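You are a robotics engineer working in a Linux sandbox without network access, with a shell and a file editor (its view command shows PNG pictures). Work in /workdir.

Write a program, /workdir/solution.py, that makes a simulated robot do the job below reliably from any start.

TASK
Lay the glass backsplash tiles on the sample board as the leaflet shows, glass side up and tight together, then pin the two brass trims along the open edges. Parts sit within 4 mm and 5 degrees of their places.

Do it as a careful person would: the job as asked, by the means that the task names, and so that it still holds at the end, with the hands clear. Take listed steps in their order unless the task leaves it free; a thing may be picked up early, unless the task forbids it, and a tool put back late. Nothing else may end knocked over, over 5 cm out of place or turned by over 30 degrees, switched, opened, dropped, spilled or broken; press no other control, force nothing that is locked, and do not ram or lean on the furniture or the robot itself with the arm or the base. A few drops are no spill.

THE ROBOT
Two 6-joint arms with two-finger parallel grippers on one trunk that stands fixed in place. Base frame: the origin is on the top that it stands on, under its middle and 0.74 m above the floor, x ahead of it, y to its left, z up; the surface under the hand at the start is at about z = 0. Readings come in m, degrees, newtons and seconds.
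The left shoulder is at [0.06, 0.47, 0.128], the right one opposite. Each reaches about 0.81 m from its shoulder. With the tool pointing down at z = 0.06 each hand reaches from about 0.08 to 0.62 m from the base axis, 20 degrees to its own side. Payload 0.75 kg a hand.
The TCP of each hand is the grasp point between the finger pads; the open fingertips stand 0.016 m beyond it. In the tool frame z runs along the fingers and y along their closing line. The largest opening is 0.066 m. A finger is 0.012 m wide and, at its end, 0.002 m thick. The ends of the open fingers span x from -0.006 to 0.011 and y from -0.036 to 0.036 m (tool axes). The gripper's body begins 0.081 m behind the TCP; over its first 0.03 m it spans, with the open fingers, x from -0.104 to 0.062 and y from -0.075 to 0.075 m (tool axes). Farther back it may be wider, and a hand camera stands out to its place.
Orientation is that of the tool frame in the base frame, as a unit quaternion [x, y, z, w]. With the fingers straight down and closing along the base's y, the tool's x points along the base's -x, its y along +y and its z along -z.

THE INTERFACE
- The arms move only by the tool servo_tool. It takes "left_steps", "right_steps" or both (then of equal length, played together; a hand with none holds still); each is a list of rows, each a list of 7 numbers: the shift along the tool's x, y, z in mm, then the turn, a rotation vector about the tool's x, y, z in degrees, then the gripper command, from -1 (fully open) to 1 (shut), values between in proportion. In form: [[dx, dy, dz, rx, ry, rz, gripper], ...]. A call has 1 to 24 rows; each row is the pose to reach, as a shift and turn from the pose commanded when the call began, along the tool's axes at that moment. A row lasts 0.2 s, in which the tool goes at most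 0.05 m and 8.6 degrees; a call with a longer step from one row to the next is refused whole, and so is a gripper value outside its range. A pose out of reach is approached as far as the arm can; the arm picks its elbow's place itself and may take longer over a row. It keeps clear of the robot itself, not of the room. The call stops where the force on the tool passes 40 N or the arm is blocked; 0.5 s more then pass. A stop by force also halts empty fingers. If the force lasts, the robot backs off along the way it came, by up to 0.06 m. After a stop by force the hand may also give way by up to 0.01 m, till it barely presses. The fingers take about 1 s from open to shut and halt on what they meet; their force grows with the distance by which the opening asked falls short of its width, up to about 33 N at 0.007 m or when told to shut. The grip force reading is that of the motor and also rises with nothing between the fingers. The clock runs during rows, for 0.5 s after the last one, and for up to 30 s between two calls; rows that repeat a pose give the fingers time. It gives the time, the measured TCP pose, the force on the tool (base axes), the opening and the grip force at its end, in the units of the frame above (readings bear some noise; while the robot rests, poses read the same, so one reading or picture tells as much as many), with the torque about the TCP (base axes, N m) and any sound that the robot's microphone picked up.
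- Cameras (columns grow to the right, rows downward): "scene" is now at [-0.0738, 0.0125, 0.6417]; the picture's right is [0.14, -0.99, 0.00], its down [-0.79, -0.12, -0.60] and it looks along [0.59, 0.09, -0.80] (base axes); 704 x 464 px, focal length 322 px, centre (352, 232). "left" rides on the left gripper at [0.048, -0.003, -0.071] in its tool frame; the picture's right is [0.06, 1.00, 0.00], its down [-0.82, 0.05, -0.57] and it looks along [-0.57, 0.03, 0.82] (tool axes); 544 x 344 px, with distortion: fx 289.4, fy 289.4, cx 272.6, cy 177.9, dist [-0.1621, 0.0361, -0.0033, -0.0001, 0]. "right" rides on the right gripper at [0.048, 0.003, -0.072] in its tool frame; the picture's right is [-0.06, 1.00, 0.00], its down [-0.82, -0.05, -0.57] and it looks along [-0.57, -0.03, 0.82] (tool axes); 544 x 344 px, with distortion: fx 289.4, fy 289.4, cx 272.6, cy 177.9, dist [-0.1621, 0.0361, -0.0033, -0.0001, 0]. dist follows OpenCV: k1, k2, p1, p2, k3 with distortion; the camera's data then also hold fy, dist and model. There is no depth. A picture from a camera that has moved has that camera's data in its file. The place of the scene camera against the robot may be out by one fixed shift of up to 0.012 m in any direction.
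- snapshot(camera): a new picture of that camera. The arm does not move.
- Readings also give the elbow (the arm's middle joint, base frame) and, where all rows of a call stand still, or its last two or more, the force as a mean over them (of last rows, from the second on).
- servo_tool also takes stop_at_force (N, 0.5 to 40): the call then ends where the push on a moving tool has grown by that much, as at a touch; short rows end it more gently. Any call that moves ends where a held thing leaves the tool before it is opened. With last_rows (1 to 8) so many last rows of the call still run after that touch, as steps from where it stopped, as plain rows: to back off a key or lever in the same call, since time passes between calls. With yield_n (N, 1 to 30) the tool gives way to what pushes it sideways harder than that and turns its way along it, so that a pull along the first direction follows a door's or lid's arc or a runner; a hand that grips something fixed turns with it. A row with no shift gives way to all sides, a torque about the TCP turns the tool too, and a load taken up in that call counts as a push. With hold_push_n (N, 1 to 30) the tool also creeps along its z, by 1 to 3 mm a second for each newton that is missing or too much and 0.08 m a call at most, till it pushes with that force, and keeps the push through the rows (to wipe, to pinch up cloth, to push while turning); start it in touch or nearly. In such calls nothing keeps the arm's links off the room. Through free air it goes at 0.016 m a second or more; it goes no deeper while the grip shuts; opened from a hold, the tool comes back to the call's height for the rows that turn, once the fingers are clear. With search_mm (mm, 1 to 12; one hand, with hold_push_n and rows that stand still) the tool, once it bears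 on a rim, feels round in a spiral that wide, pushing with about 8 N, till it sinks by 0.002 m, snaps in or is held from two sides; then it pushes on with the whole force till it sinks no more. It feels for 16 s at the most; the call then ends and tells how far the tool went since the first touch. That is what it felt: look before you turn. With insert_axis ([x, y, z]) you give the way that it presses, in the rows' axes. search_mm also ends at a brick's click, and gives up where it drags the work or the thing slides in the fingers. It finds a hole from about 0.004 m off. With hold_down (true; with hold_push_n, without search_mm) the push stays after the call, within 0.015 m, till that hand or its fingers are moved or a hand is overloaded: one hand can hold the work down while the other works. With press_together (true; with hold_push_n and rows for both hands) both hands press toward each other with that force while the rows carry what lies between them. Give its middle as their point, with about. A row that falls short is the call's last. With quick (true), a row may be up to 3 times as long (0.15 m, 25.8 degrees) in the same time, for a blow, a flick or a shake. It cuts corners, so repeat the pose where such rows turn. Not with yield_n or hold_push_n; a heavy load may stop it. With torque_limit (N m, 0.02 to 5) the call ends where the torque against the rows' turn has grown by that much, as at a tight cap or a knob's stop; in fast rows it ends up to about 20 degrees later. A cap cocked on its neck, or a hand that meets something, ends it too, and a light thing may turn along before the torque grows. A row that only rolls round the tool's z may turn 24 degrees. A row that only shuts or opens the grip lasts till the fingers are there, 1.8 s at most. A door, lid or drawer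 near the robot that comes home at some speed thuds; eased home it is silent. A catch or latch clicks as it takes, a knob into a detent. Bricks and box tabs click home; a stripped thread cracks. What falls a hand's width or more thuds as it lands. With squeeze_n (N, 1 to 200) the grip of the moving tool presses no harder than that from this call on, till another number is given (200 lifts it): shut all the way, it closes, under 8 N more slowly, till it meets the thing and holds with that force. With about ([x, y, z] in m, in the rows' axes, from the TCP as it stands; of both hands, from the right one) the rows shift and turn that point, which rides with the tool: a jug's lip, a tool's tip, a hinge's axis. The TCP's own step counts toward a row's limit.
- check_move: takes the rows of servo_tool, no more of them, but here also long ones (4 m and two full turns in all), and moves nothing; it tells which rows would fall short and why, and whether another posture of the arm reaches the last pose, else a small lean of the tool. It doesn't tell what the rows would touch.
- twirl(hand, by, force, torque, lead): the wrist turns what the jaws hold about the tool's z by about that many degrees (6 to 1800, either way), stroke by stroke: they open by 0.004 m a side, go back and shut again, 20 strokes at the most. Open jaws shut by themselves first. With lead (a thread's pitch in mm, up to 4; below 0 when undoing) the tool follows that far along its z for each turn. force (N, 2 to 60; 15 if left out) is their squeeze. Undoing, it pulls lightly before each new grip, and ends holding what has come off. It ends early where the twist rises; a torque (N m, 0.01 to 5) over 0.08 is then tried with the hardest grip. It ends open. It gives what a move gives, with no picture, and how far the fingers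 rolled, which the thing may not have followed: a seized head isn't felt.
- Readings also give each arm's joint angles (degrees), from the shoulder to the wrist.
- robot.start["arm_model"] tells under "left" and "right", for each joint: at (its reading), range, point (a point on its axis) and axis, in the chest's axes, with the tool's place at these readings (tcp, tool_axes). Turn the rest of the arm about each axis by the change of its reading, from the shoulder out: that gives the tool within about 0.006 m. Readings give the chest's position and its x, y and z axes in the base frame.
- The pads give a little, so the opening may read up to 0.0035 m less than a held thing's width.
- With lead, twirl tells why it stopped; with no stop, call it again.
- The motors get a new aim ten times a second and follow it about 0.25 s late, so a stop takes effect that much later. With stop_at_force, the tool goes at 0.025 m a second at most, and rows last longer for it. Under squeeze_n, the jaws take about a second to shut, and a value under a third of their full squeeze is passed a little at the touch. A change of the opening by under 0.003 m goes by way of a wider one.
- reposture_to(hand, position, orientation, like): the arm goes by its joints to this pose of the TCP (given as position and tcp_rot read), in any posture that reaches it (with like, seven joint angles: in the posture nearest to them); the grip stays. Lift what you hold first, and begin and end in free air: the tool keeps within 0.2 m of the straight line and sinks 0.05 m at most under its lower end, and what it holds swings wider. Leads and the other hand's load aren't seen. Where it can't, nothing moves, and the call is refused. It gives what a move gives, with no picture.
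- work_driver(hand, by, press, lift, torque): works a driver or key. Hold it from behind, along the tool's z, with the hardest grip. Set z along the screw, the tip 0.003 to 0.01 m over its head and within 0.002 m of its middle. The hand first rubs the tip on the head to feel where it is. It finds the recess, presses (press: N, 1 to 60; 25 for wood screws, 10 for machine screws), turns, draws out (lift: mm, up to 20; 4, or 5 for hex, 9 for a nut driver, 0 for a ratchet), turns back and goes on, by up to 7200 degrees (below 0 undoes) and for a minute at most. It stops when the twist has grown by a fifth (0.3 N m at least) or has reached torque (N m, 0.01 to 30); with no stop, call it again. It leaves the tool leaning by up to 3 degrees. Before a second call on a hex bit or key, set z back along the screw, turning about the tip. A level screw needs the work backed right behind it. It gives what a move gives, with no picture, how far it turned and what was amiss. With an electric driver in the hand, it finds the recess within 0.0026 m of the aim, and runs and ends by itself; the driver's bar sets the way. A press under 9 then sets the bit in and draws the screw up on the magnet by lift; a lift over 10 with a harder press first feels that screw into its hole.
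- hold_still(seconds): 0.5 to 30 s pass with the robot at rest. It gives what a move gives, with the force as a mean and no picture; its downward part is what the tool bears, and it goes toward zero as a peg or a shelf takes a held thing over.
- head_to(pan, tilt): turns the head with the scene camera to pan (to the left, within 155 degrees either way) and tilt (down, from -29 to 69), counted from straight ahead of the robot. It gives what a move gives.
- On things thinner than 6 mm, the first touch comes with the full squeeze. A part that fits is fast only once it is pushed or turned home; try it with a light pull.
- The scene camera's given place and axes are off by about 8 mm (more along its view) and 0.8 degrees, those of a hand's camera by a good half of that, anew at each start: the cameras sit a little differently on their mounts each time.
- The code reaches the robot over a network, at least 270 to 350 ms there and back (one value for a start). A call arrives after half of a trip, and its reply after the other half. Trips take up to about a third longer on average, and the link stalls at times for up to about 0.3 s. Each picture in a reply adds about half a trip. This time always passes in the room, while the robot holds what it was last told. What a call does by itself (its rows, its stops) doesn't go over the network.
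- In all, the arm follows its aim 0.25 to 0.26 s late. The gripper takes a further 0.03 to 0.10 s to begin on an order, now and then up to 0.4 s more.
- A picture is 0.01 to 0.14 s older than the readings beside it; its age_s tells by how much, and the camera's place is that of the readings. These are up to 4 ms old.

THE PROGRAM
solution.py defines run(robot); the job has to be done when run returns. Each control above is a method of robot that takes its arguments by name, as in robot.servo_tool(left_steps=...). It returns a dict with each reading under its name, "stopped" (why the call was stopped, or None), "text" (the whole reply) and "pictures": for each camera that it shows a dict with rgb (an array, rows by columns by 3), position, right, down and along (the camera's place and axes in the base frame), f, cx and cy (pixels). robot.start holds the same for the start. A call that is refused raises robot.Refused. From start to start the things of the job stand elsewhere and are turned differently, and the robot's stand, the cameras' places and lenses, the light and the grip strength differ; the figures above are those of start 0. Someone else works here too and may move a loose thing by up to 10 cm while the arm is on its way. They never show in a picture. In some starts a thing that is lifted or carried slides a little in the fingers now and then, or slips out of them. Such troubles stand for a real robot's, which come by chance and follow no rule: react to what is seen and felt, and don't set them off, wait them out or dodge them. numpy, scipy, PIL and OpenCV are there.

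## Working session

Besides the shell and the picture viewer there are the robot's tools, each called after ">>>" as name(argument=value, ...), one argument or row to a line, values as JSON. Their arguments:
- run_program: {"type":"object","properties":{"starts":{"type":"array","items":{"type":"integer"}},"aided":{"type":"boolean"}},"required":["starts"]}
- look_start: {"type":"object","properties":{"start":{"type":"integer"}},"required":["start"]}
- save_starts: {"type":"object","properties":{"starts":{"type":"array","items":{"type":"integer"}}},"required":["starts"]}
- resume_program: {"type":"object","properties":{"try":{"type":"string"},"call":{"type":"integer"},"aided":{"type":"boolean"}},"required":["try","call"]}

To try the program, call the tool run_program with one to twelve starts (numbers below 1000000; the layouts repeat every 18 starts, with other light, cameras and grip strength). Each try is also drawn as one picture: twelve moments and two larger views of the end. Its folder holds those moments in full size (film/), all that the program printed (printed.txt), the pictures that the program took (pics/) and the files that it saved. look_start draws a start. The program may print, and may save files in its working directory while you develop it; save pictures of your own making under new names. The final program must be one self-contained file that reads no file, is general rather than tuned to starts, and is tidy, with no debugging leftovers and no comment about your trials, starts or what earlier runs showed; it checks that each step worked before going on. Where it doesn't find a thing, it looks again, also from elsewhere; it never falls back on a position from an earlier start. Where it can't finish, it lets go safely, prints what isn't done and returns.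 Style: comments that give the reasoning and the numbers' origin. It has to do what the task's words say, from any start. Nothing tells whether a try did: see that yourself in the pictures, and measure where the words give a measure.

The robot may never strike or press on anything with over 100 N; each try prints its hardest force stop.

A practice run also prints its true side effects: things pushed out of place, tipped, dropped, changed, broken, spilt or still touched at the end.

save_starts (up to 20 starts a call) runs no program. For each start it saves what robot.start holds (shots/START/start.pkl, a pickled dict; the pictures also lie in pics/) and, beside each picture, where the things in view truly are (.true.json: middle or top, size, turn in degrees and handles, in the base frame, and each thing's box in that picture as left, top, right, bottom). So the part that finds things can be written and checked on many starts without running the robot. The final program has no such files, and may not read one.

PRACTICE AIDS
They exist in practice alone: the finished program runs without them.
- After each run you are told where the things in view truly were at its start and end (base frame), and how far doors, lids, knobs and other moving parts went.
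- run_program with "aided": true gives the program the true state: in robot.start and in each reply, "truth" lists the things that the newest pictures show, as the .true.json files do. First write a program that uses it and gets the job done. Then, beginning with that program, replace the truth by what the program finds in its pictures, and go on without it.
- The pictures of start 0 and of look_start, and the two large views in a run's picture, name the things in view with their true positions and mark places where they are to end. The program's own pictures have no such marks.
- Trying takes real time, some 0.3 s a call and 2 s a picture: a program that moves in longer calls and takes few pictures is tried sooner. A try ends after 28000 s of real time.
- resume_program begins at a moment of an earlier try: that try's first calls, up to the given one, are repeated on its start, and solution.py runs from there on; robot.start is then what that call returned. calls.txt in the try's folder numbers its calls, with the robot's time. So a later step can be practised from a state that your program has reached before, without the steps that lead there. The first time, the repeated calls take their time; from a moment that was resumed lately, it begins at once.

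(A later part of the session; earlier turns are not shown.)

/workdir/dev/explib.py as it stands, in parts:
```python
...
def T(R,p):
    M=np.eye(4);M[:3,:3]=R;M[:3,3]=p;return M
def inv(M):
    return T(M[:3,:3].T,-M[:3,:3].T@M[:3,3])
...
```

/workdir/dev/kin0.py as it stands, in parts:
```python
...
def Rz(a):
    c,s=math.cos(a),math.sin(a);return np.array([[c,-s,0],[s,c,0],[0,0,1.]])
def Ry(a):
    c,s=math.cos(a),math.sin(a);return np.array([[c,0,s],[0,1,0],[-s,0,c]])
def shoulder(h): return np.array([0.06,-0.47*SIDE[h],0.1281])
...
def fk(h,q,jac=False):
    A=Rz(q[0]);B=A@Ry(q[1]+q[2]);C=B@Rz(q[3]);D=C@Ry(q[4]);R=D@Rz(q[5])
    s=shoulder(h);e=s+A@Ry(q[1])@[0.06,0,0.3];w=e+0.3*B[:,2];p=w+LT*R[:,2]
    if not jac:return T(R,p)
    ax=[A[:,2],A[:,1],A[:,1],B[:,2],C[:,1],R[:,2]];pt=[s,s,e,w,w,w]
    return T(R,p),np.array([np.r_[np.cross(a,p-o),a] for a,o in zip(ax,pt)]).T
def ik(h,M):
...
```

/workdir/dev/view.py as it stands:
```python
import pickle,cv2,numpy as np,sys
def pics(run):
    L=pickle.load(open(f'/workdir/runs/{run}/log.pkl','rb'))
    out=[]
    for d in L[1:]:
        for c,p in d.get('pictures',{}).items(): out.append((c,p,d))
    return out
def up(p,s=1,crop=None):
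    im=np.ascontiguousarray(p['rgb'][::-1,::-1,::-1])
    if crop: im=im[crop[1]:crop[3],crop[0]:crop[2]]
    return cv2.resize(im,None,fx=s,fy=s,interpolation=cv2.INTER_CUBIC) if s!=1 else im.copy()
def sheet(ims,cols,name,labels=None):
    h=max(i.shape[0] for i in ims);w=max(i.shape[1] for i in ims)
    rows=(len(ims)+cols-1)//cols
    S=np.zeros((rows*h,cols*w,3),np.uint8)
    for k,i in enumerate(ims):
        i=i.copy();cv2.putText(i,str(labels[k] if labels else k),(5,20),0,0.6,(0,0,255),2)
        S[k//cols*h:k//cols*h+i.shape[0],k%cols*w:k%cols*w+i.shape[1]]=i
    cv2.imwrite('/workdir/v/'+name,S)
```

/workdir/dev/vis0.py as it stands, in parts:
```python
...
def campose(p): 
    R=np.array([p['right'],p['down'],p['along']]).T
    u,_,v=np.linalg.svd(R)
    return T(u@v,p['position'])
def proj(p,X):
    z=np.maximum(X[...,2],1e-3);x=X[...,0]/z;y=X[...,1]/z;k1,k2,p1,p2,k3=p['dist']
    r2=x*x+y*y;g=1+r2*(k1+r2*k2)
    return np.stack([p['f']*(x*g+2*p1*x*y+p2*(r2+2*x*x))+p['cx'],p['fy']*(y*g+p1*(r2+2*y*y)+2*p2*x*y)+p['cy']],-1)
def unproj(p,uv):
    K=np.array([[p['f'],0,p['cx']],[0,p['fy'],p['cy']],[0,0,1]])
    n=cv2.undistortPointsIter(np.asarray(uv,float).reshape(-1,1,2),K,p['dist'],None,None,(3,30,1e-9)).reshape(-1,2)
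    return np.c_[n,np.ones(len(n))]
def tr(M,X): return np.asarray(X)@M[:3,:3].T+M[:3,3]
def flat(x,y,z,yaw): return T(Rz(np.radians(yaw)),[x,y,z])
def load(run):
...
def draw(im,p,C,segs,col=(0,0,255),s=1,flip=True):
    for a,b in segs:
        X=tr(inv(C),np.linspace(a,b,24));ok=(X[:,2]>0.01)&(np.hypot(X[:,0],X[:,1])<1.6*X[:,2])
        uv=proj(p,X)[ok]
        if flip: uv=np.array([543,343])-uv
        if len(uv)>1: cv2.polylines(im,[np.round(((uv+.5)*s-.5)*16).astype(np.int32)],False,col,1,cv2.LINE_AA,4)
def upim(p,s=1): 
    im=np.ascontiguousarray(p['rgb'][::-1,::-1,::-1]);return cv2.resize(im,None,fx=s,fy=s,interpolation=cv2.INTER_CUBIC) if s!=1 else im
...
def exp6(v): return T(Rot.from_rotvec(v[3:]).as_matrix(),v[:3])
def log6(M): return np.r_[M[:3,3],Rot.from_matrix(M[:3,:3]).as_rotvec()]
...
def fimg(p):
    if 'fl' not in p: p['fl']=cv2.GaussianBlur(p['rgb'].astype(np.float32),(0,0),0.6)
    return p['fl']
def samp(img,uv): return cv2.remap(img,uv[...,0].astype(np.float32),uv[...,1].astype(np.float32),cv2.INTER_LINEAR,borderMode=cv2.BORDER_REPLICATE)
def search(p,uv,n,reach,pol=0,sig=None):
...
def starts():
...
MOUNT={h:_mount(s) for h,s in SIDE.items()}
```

```bash
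cd /workdir
cd dev; cat >> vis0.py <<'EOF'
_g,FM=pickle.load(open('/workdir/dev/fingerfit.pkl','rb'))
def truemount(s,h):
    m=FM[(s,h)];return T(MOUNT[h][:3,:3]@Rot.from_rotvec(m[3:]).as_matrix(),MOUNT[h][:3,3]+m[:3])
def fingermask(p,mount,gap):
    m=np.zeros((344,544),np.uint8)
    for sg in(1,-1):
        P=np.array([[-28,7.5,-60],[-.6,-.1,16],[9.2,-.1,16],[9.2,1.8,16],[18.4,22.2,-30],[21,27,-42],[28,29,-46],[30,60,-46],[0,80,-60]])/1000
        P[:,1]=sg*(P[:,1]+gap/2)
        X=tr(inv(mount),np.vstack([np.linspace(a,b,12) for a,b in zip(P,np.roll(P,-1,0))]))
        n=X[:,:2]/np.maximum(X[:,2:],1e-3);r=np.linalg.norm(n,axis=1,keepdims=True);n*=np.minimum(1,1.9/r)
        cv2.fillPoly(m,[np.round(proj(p,np.c_[n,np.ones(len(n))])).astype(np.int32)],1)
    return m
EOF
cat > an5.py <<'EOF'
exec(open('/workdir/dev/vis0.py').read())
D=[]
for run,s in(('004_start3',3),('004_start13',13),('004_start2',2),('003_start0',0)):
    for d in load(run):
        d['s']=s;D.append(d)
G0=dict(ox=-147,ix=-135,oy=114.5,iy=102.5,ex=127,ey=-72.5,h=14,z=20)
def segs(G,cam):
    G={k:v/1000 for k,v in G.items()};z=G['z'];t=z+G['h'];a,b=.155,.1225
    S=[((-a,-b,z),(a,-b,z)),((a,-b,z),(a,b,z)),((a,b,z),(-a,b,z)),((-a,b,z),(-a,-b,z))]
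    ring=[(G['ox'],G['ey']),(G['ix'],G['ey']),(G['ix'],G['iy']),(G['ex'],G['iy']),(G['ex'],G['oy']),(G['ox'],G['oy'])]
    for p,q in zip(ring,ring[1:]+ring[:1]):
        S.append(((*p,t),(*q,t)))
    for p,q in zip(ring,ring[1:]+ring[:1]):
        S.append(((*p,z),(*q,z)))
    return np.array(S,float)
NS=[40,32,40,32]+[3,24,32,3,32,24]*2
SID=np.concatenate([[i]*n for i,n in enumerate(NS)]);ST=np.concatenate([(np.arange(n)+1)/(n+1) for n in NS])
def pts(G):
    S=segs(G,None);a,b=S[SID,0],S[SID,1];t=b-a
    return a+t*ST[:,None],t/np.linalg.norm(t,axis=1)[:,None]
def hidden(X,c,boxes):
    d=c-X;out=np.zeros(len(X),bool)
    for lo,hi in boxes:
        t0=(np.array(lo)+3e-4-X)/d;t1=(np.array(hi)-3e-4-X)/d
        a=np.minimum(t0,t1).max(1);b=np.maximum(t0,t1).min(1);out|=(b>np.maximum(a,0))
    return out
def view(d,G,C):
    X,t=pts(G);Ci=inv(C);Xc=tr(Ci,X);uv=proj(d['p'],Xc);tt=proj(d['p'],tr(Ci,X+1e-4*t))-uv;tt/=np.linalg.norm(tt,axis=1)[:,None]+1e-12
    return X,t,Xc,uv,np.c_[tt[:,1],-tt[:,0]]
def vis(d,G,C,X,t,Xc,uv,grow=0):
    g={k:v/1000 for k,v in G.items()};z=g['z']
    ok=(Xc[:,2]>.02)&(np.hypot(Xc[:,0],Xc[:,1])<1.5*Xc[:,2])&(uv[:,0]>4)&(uv[:,0]<539)&(uv[:,1]>4)&(uv[:,1]<339)
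    ok&=~hidden(X,C[:3,3],[((g['ox']-grow,g['ey']-grow,z),(g['ix']+grow,g['oy']+grow,z+g['h']+grow)),((g['ox']-grow,g['iy']-grow,z),(g['ex']+grow,g['oy']+grow,z+g['h']+grow))])|(SID>=4)&(grow>0)
    out=np.c_[t[:,1],-t[:,0],0*t[:,0]];v=C[:3,3]-X;face=(out*v).sum(1)/np.linalg.norm(v,axis=1)
    ok&=(SID<10)|(face>0.25)
    ok&=~((SID>=4)&(SID<10)&(face>-0.02)&(face<0.25))
    i=np.clip(np.round(uv).astype(int),0,[543,343]);return ok&(d['mask'][i[:,1],i[:,0]]==0),face
good=[]
for d in D:
    h=d['h'];t=d['th']['sample board'];B=flat(*t['centre'][:2],0,t['yaw']);d['B']=B
    d['tool']=campose(d['p'])@inv(MOUNT[h]);d['mount']=truemount(d['s'],h);C=inv(B)@d['tool']@d['mount']
    d['mask']=cv2.dilate(fingermask(d['p'],d['mount'],d['r'][h+'_finger_gap']),np.ones((9,9),np.uint8))
    f=fimg(d['p'])+8;warm=np.clip(np.log(f[...,0]/f[...,2]),0,.6)
    X,t,Xc,uv,n=view(d,G0,C);ok,_=vis(d,G0,C,X,t,Xc,uv)
    if (ok&(SID<4)).sum()<35: continue
    best=(-1,)
    for rx in np.arange(-7,7.1,.7):
        for ry in np.arange(-7,7.1,.7):
            C2=C@exp6(np.r_[0,0,0,np.radians([rx,ry,0])]);X,t,Xc,uv,n=view(d,G0,C2);o,_=vis(d,G0,C2,X,t,Xc,uv);o&=SID<4
            if o.sum()<20:continue
            s=(samp(warm,(uv+5*n)[o][None])-samp(warm,(uv-5*n)[o][None])).sum()/(o.sum()+20)
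            if abs(s)>best[0]:best=(abs(s),C2)
    d['C']=best[1];d['C0']=C;good.append(d)
G=dict(G0)
def fitpic(d,G,reach):
    C=d['C'];X,t,Xc,uv,n=view(d,G,C);ok,face=vis(d,G,C,X,t,Xc,uv,0)
    o,s=search(d['p'],uv,n,reach);ok&=s>20;y=uv+o[:,None]*n;d['obs']=(y,n,ok);d['face']=face
    for it in range(3):
        r=lambda C:((view(d,G,C)[3]-y)*n).sum(1)*ok
        r0=r(C);J=np.array([(r(C@exp6(e*1e-5))-r0)/1e-5 for e in np.eye(6)]).T;w=1/(1+(r0/(reach/4))**2)
        H=J.T@(J*w[:,None])+np.diag([1/.02**2]*3+[1/.08**2]*3)
        C=C@exp6(-np.linalg.solve(H,J.T@(w*r0)+np.diag([1/.02**2]*3+[1/.08**2]*3)@log6(inv(d['C0'])@C)))
    d['C']=C;d['H']=H;d['res']=r(C);d['inl']=np.mean(np.abs(d['res'][ok])<1)
for reach in(14,10,7,5,4,4,3):
    for d in good: fitpic(d,G,reach)
    use=[d for d in good if d['inl']>0.5 or reach>6]
    ks=[k for k in G if k!='z'];HH=np.eye(len(ks))*.01;bb=np.zeros(len(ks))
    for d in use:
        y,n,ok=d['obs'];r=lambda G,C:((view(d,G,C)[3]-y)*n).sum(1)*ok;r0=r(G,d['C']);w=1/(1+(r0/(reach/4))**2)
        J=np.array([(r(G,d['C']@exp6(e*1e-5))-r0)/1e-5 for e in np.eye(6)]).T;K=np.array([(r({**G,k:G[k]+.01},d['C'])-r0)/.01 for k in ks]).T
        KJ=K.T@(J*w[:,None]);HH+=K.T@(K*w[:,None])-KJ@np.linalg.solve(d['H'],KJ.T);bb+=K.T@(w*r0)
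    for k,v in zip(ks,-np.linalg.solve(HH,bb)):G[k]+=v
    print(reach,len(use),len(good),{k:round(float(v),2) for k,v in G.items()},np.median([d['inl'] for d in good]))
R=np.array([np.where(d['obs'][2],d['res'],np.nan) for d in use])
print([ '%d:%.2f'%(i,np.nanmedian(R[:,SID==i])) for i in range(16)])
holes=[]
for d in use:
    g=fimg(d['p']).mean(2);bg=cv2.medianBlur(g.astype(np.uint8),25).astype(float);m=((g<.62*bg)&(d['mask']==0)).astype(np.uint8)
    nn,lab,st,cen=cv2.connectedComponentsWithStats(m)
    for i in range(1,nn):
        if not 15<st[i,4]<400:continue
        yy,xx=np.nonzero(lab==i);r=unproj(d['p'],np.c_[xx,yy])@d['C'][:3,:3].T;c=d['C'][:3,3];P=c+r*((.02-c[2])/r[:,2:])
        e=np.sqrt(np.linalg.eigvalsh(np.cov(P[:,:2].T)))*4
        if e[1]<1.3*e[0] and .004<e[0]<.01: holes.append(np.r_[P[:,:2].mean(0),e.mean()]*1000)
holes=np.array(holes)
while len(holes):
    near=np.linalg.norm(holes[:,:2]-holes[0,:2],axis=1)<4
    if near.sum()>4:print(near.sum(),np.median(holes[near],0),holes[near].std(0))
    holes=holes[~near]
pickle.dump([{k:d[k] for k in('s','h','C','C0','B','H','inl','tool','mount','tag')} for d in good],open('boardfit.pkl','wb'))
ims=[];idx=list(range(1,len(good),len(good)//9))[:9]
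for i in idx:
    d=good[i];im=upim(d['p']);im[d['mask'][::-1,::-1]>0]//=2;im[d['mask'][::-1,::-1]>0]+=np.array([60,0,0],np.uint8);draw(im,d['p'],d['C'],segs(G,None)[:10]);ims.append(im)
sheet(ims,3,'a.png',['%d %.2f'%(i,good[i]['inl']) for i in idx])
EOF
time python3 an5.py
```

```text
14 99 99 {'ox': -145.67, 'ix': -137.11, 'oy': 113.71, 'iy': 103.68, 'ex': 127.4, 'ey': -73.14, 'h': 12.73, 'z': 20.0} 0.48427672955974843
10 99 99 {'ox': -147.31, 'ix': -139.14, 'oy': 114.87, 'iy': 103.89, 'ex': 127.6, 'ey': -73.33, 'h': 11.87, 'z': 20.0} 0.5245901639344263
7 99 99 {'ox': -147.06, 'ix': -139.55, 'oy': 114.86, 'iy': 103.52, 'ex': 127.43, 'ey': -73.3, 'h': 12.21, 'z': 20.0} 0.6212121212121212
5 83 99 {'ox': -146.82, 'ix': -139.14, 'oy': 114.81, 'iy': 103.43, 'ex': 127.27, 'ey': -73.01, 'h': 12.92, 'z': 20.0} 0.7183098591549296
4 92 99 {'ox': -146.76, 'ix': -138.74, 'oy': 114.87, 'iy': 103.43, 'ex': 127.22, 'ey': -72.69, 'h': 13.35, 'z': 20.0} 0.7945205479452054
4 94 99 {'ox': -146.73, 'ix': -138.18, 'oy': 114.74, 'iy': 103.31, 'ex': 127.12, 'ey': -72.43, 'h': 13.59, 'z': 20.0} 0.8051948051948052
3 98 99 {'ox': -146.95, 'ix': -137.61, 'oy': 114.7, 'iy': 103.25, 'ex': 127.12, 'ey': -72.29, 'h': 13.7, 'z': 20.0} 0.8461538461538461
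['0:-0.01', '1:-0.01', '2:-0.01', '3:0.02', '4:-0.00', '5:0.13', '6:0.03', '7:0.00', '8:0.10', '9:0.18', '10:-0.33', '11:0.22', '12:0.07', '13:-0.40', '14:-0.78', '15:-0.58']
14 [-122.95  -78.92    6.68] [1.33 0.91 0.56]
28 [ 90.01 -78.8    6.69] [1.21 1.12 0.44]
27 [121.61 -59.96   6.72] [0.92 1.29 0.38]
24 [121.68  77.43   6.72] [0.61 0.38 0.46]
real	1m24.492s
user	1m14.577s
sys	0m1.294s
```

View /workdir/v/a.png

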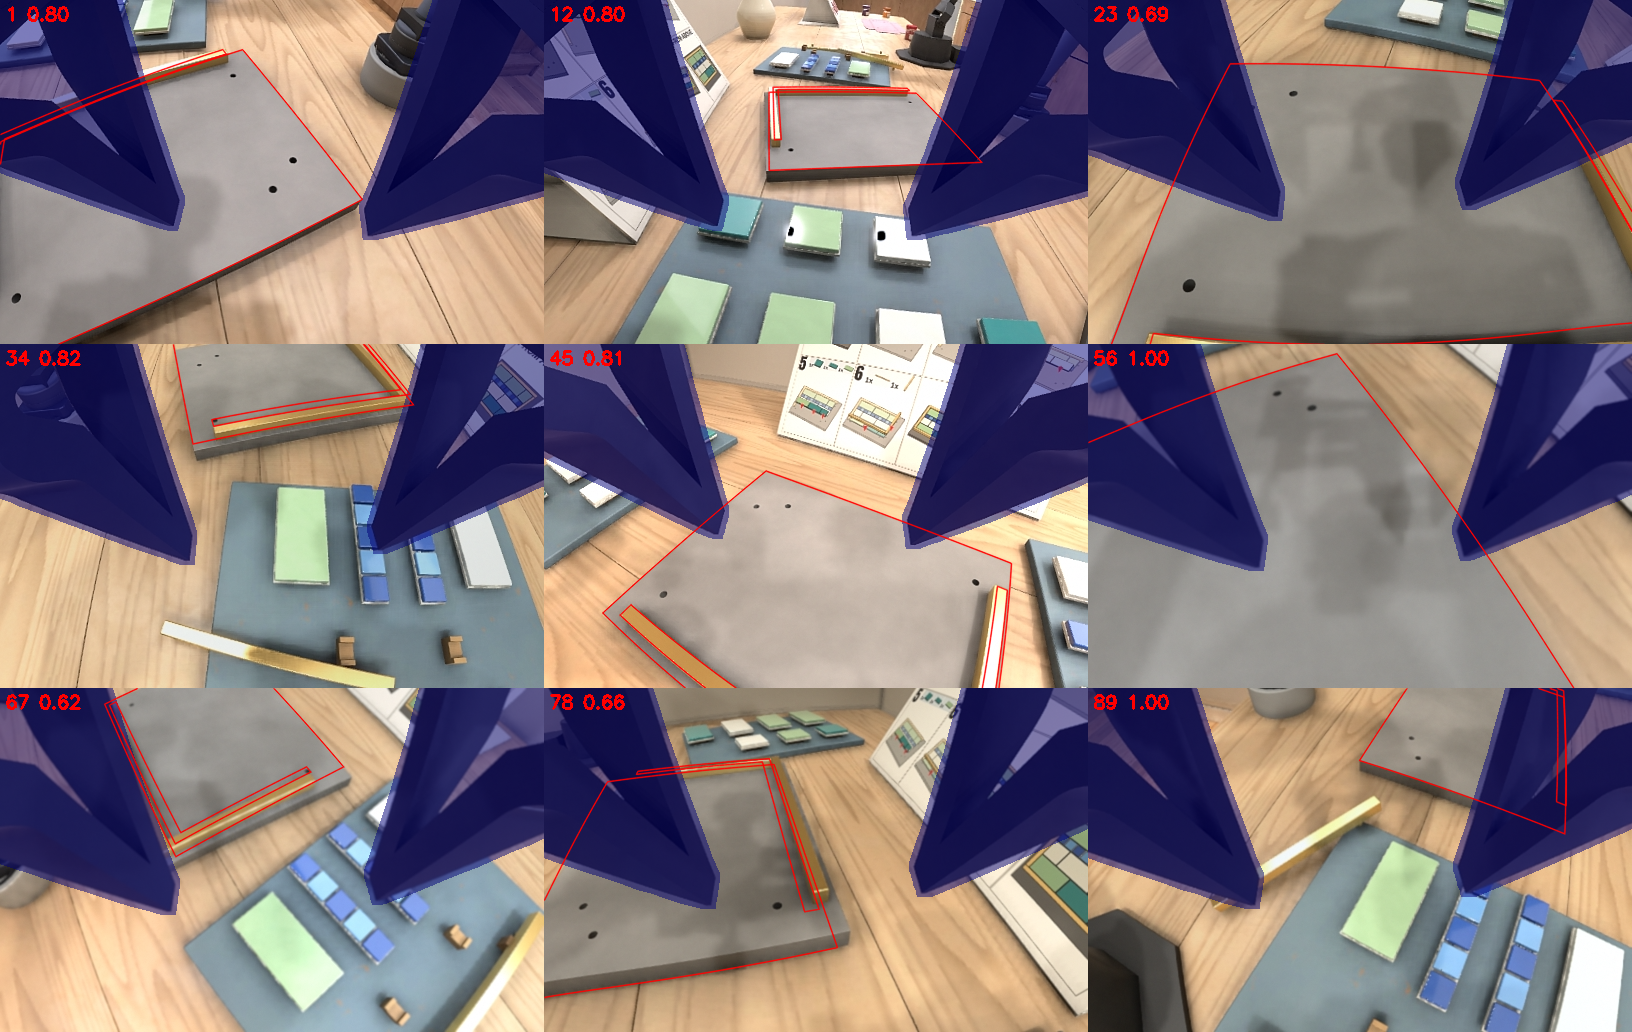

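```bash
cd /workdir/dev; cat > an6.py <<'EOF'
exec(open('/workdir/dev/vis0.py').read())
D=pickle.load(open('boardfit.pkl','rb'))
def grav(h,q):
    # torque of gravity on a point-mass model
    A=Rz(q[0]);B=A@Ry(q[1]+q[2]);C=B@Rz(q[3]);Dd=C@Ry(q[4]);R=Dd@Rz(q[5])
    s=shoulder(h);e=s+A@Ry(q[1])@[0.06,0,0.3];w=e+0.3*B[:,2]
    ax=[A[:,2],A[:,1],A[:,1],B[:,2],C[:,1],R[:,2]];pt=[s,s,e,w,w,w]
    ms=[(0.8,s+.7*(e-s),1),(0.7,e+.55*(w-e),2),(0.8,w+R@[-.01,0,.085],5)]
    return np.array([sum(np.cross(p-o,[0,0,-9.8*m])@a for m,p,l in ms if l>=j) for j,(a,o) in enumerate(zip(ax,pt))])
for s in(3,13,2):
    S=[d for d in D if d['s']==s and d['inl']>.7 and d['tag']!='start']
    for d in S: d['q']=ik(d['h'],d['tool']);d['g']=grav(d['h'],d['q']);d['L']=np.linalg.cholesky(np.linalg.inv(np.linalg.inv(d['H'])*4+np.diag([.001**2]*3+[.003**2]*3)))
    for mode in('off','off+grav','off+grav+gain'):
        def resid(x,raw=False):
            out=[]
            for d in S:
                k=x[3:23] if d['h']=='left' else x[23:43]
                q=d['q']+np.radians(k[:6]+(k[6:12]*d['g'] if 'grav' in mode else 0)+(k[12:18]*(d['q']-[0,.3,1.3,0,1.6,0]) if 'gain' in mode else 0))
                B=d['B']@flat(x[0]/1e3,x[1]/1e3,0,x[2])
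                e=log6(inv(B@d['C'])@fk(d['h'],q)@d['mount'])
                if raw:
                    Tt=B@d['C']@inv(d['mount']);Tm=fk(d['h'],q);out.append(np.r_[(Tt-Tm)[:3,3]*1e3,Rot.from_matrix(Tt[:3,:3]@Tm[:3,:3].T).as_rotvec(degrees=True)])
                else: out.append(d['L'].T@e)
            return np.array(out) if raw else np.r_[np.concatenate(out),x[:3]/.4,x[3:]/3]
        r=least_squares(resid,np.zeros(43),loss='soft_l1');E=resid(r.x,True)
        print(s,mode,len(S),'cost %.1f'%r.cost,'mad',np.median(np.abs(E),0),'board',r.x[:3])
        for k in(r.x[3:23],r.x[23:43]):print('    ',k[:6],k[6:12] if 'grav' in mode else '',k[12:18] if 'gain' in mode else '')
EOF
time python3 an6.py
```

```text
3 off 29 cost 192.9 mad [0.87 1.76 1.79 0.41 0.33 0.21] board [-0.7   0.25  0.08]
     [ 1.96 -0.92  0.28 -4.45  0.25  1.22]  
     [ 1.18 -0.92  1.   -0.59 -2.5   0.59]  
3 off+grav 29 cost 179.9 mad [1.09 1.93 1.69 0.51 0.32 0.19] board [-0.24  0.3   0.09]
     [ 1.98 -1.05  3.33 -4.52  0.22  1.27] [-0.    0.01 -0.85 -0.02 -0.46 -0.03] 
     [ 1.24 -0.94  5.25 -0.63 -2.43  0.66] [-0.   -0.02 -1.1   0.83 -2.27 -0.09] 
3 off+grav+gain 29 cost 167.2 mad [1.06 1.42 1.56 0.4  0.36 0.19] board [-0.23  0.04 -0.  ]
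     [ 2.67 -0.49  0.33 -4.36  0.35  1.1 ] [-0.   -0.05 -0.06 -1.28 -2.04 -0.48] [ 1.03  0.92  0.38 -1.2  -0.56  0.11]
     [ 0.66  1.48  2.58 -0.61 -1.98  0.74] [-0.   -0.37 -0.48  0.89 -3.22 -0.06] [0.55 2.36 0.5  0.37 0.01 0.1 ]
13 off 29 cost 157.9 mad [1.21 1.58 1.36 0.38 0.25 0.11] board [-0.14 -0.19 -0.6 ]
     [ 1.76 -1.51  1.83 -4.82 -1.38  1.83]  
     [-0.3   0.09 -0.43  1.38  0.39  2.26]  
13 off+grav 29 cost 145.5 mad [1.13 1.35 1.6  0.31 0.26 0.16] board [-0.5  -0.25 -0.53]
     [ 1.76 -0.71 -2.09 -4.95 -1.61  1.73] [ 0.   -0.14  1.23 -1.36  1.07 -0.07] 
     [-0.33 -0.19 -0.09  1.38  0.34  2.17] [-0.    0.03 -0.05  0.04 -0.24 -0.  ] 
13 off+grav+gain 29 cost 132.8 mad [1.25 2.05 1.2  0.4  0.28 0.19] board [-0.11 -0.07 -0.32]
     [ 2.75  2.01 -4.07 -4.96 -1.06  1.72] [ 0.   -0.54  1.66 -1.83  1.81 -0.04] [0.79 3.89 1.55 0.02 1.65 0.25]
     [-0.77 -0.61  0.24  1.35  0.49  2.02] [ 0.    0.12 -0.21 -0.02 -0.43 -0.03] [ 0.43 -0.45  0.09  0.25 -0.14  0.04]
2 off 19 cost 342.0 mad [10.04  9.46  9.98  0.8   2.42  0.29] board [ 0.27 -0.09  0.06]
     [-0.25 -4.87  4.97  5.16 -2.76 -2.72]  
     [-0.16  1.19 -2.2  -0.63  2.34 -3.32]  
2 off+grav 19 cost 329.4 mad [ 8.61  8.18 11.91  0.81  1.73  0.27] board [ 0.26 -0.06  0.05]
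     [-0.93 -0.43  6.7   4.96 -1.01 -3.21] [-0.   -0.45 -1.2  18.15 -0.32 -0.04] 
     [-0.15  2.23 -1.82 -0.73  2.36 -3.33] [ 0.   -0.13 -0.1  -0.49 -3.12 -0.18] 
2 off+grav+gain 19 cost 304.3 mad [10.36 10.47 12.05  0.79  2.28  0.35] board [ 0.15 -0.03 -0.28]
     [ 1.96  0.66  7.7   5.38 -1.69 -2.91] [ 0.   -0.82 -0.98 12.52 -0.41 -0.1 ] [ 3.76 -0.75 -0.76 -0.08  3.8  -0.54]
     [ 1.08 -1.88 -3.59 -0.74  2.68 -2.8 ] [ 0.    0.61  0.26 -4.05  3.84 -0.05] [-1.49 -4.8   0.46 -3.64  5.36  0.17]
real	3m46.043s
user	1m25.978s
sys	0m0.727s
```

```bash
cd /workdir
cd dev; cat > an7.py <<'EOF'
exec(open('/workdir/dev/vis0.py').read())
S=starts();ims=[]
for d in S[:24]:
    p=d['p'];m=cv2.dilate(fingermask(p,truemount(d['s'],d['h']),.066),np.ones((9,9),np.uint8))==0
    C=campose(p);yy,xx=np.mgrid[:344,:544];r=unproj(p,np.c_[xx.ravel(),yy.ravel()])@C[:3,:3].T;P=(C[:3,3]-r*(C[2,3]/r[:,2:])).reshape(344,544,3)
    m&=(P[...,0]<.55)&(np.abs(P[...,1])<.6)
    f=cv2.GaussianBlur(p['rgb'].astype(np.float32),(0,0),1)+5
    a=np.log(f[...,0]/f[...,1])[m];b=np.log(f[...,2]/f[...,1])[m];col=p['rgb'][m]
    u=np.clip(((a+.9)*200).astype(int),0,279);v=np.clip(((.7-b)*200).astype(int),0,339)
    H=np.zeros((340,280));np.add.at(H,(v,u),1);K=np.zeros((340,280,3));np.add.at(K,(v,u),col[:,::-1])
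    im=(K/np.maximum(H,1)[...,None]*np.clip(np.log1p(H)/2.5,0,1)[...,None]).astype(np.uint8)
    for t in np.arange(-.8,.71,.2):
        im[:,min(279,int((t+.9)*200))]=np.maximum(im[:,min(279,int((t+.9)*200))],90 if abs(t)<.01 else 35);im[int((.7-t)*200)]=np.maximum(im[int((.7-t)*200)],90 if abs(t)<.01 else 35)
    ims.append(im)
sheet(ims,6,'a.png',['%d%s'%(d['s'],d['h'][0]) for d in S])
EOF
time python3 an7.py
```

```text
real	0m5.945s
user	0m8.105s
sys	0m0.422s
```

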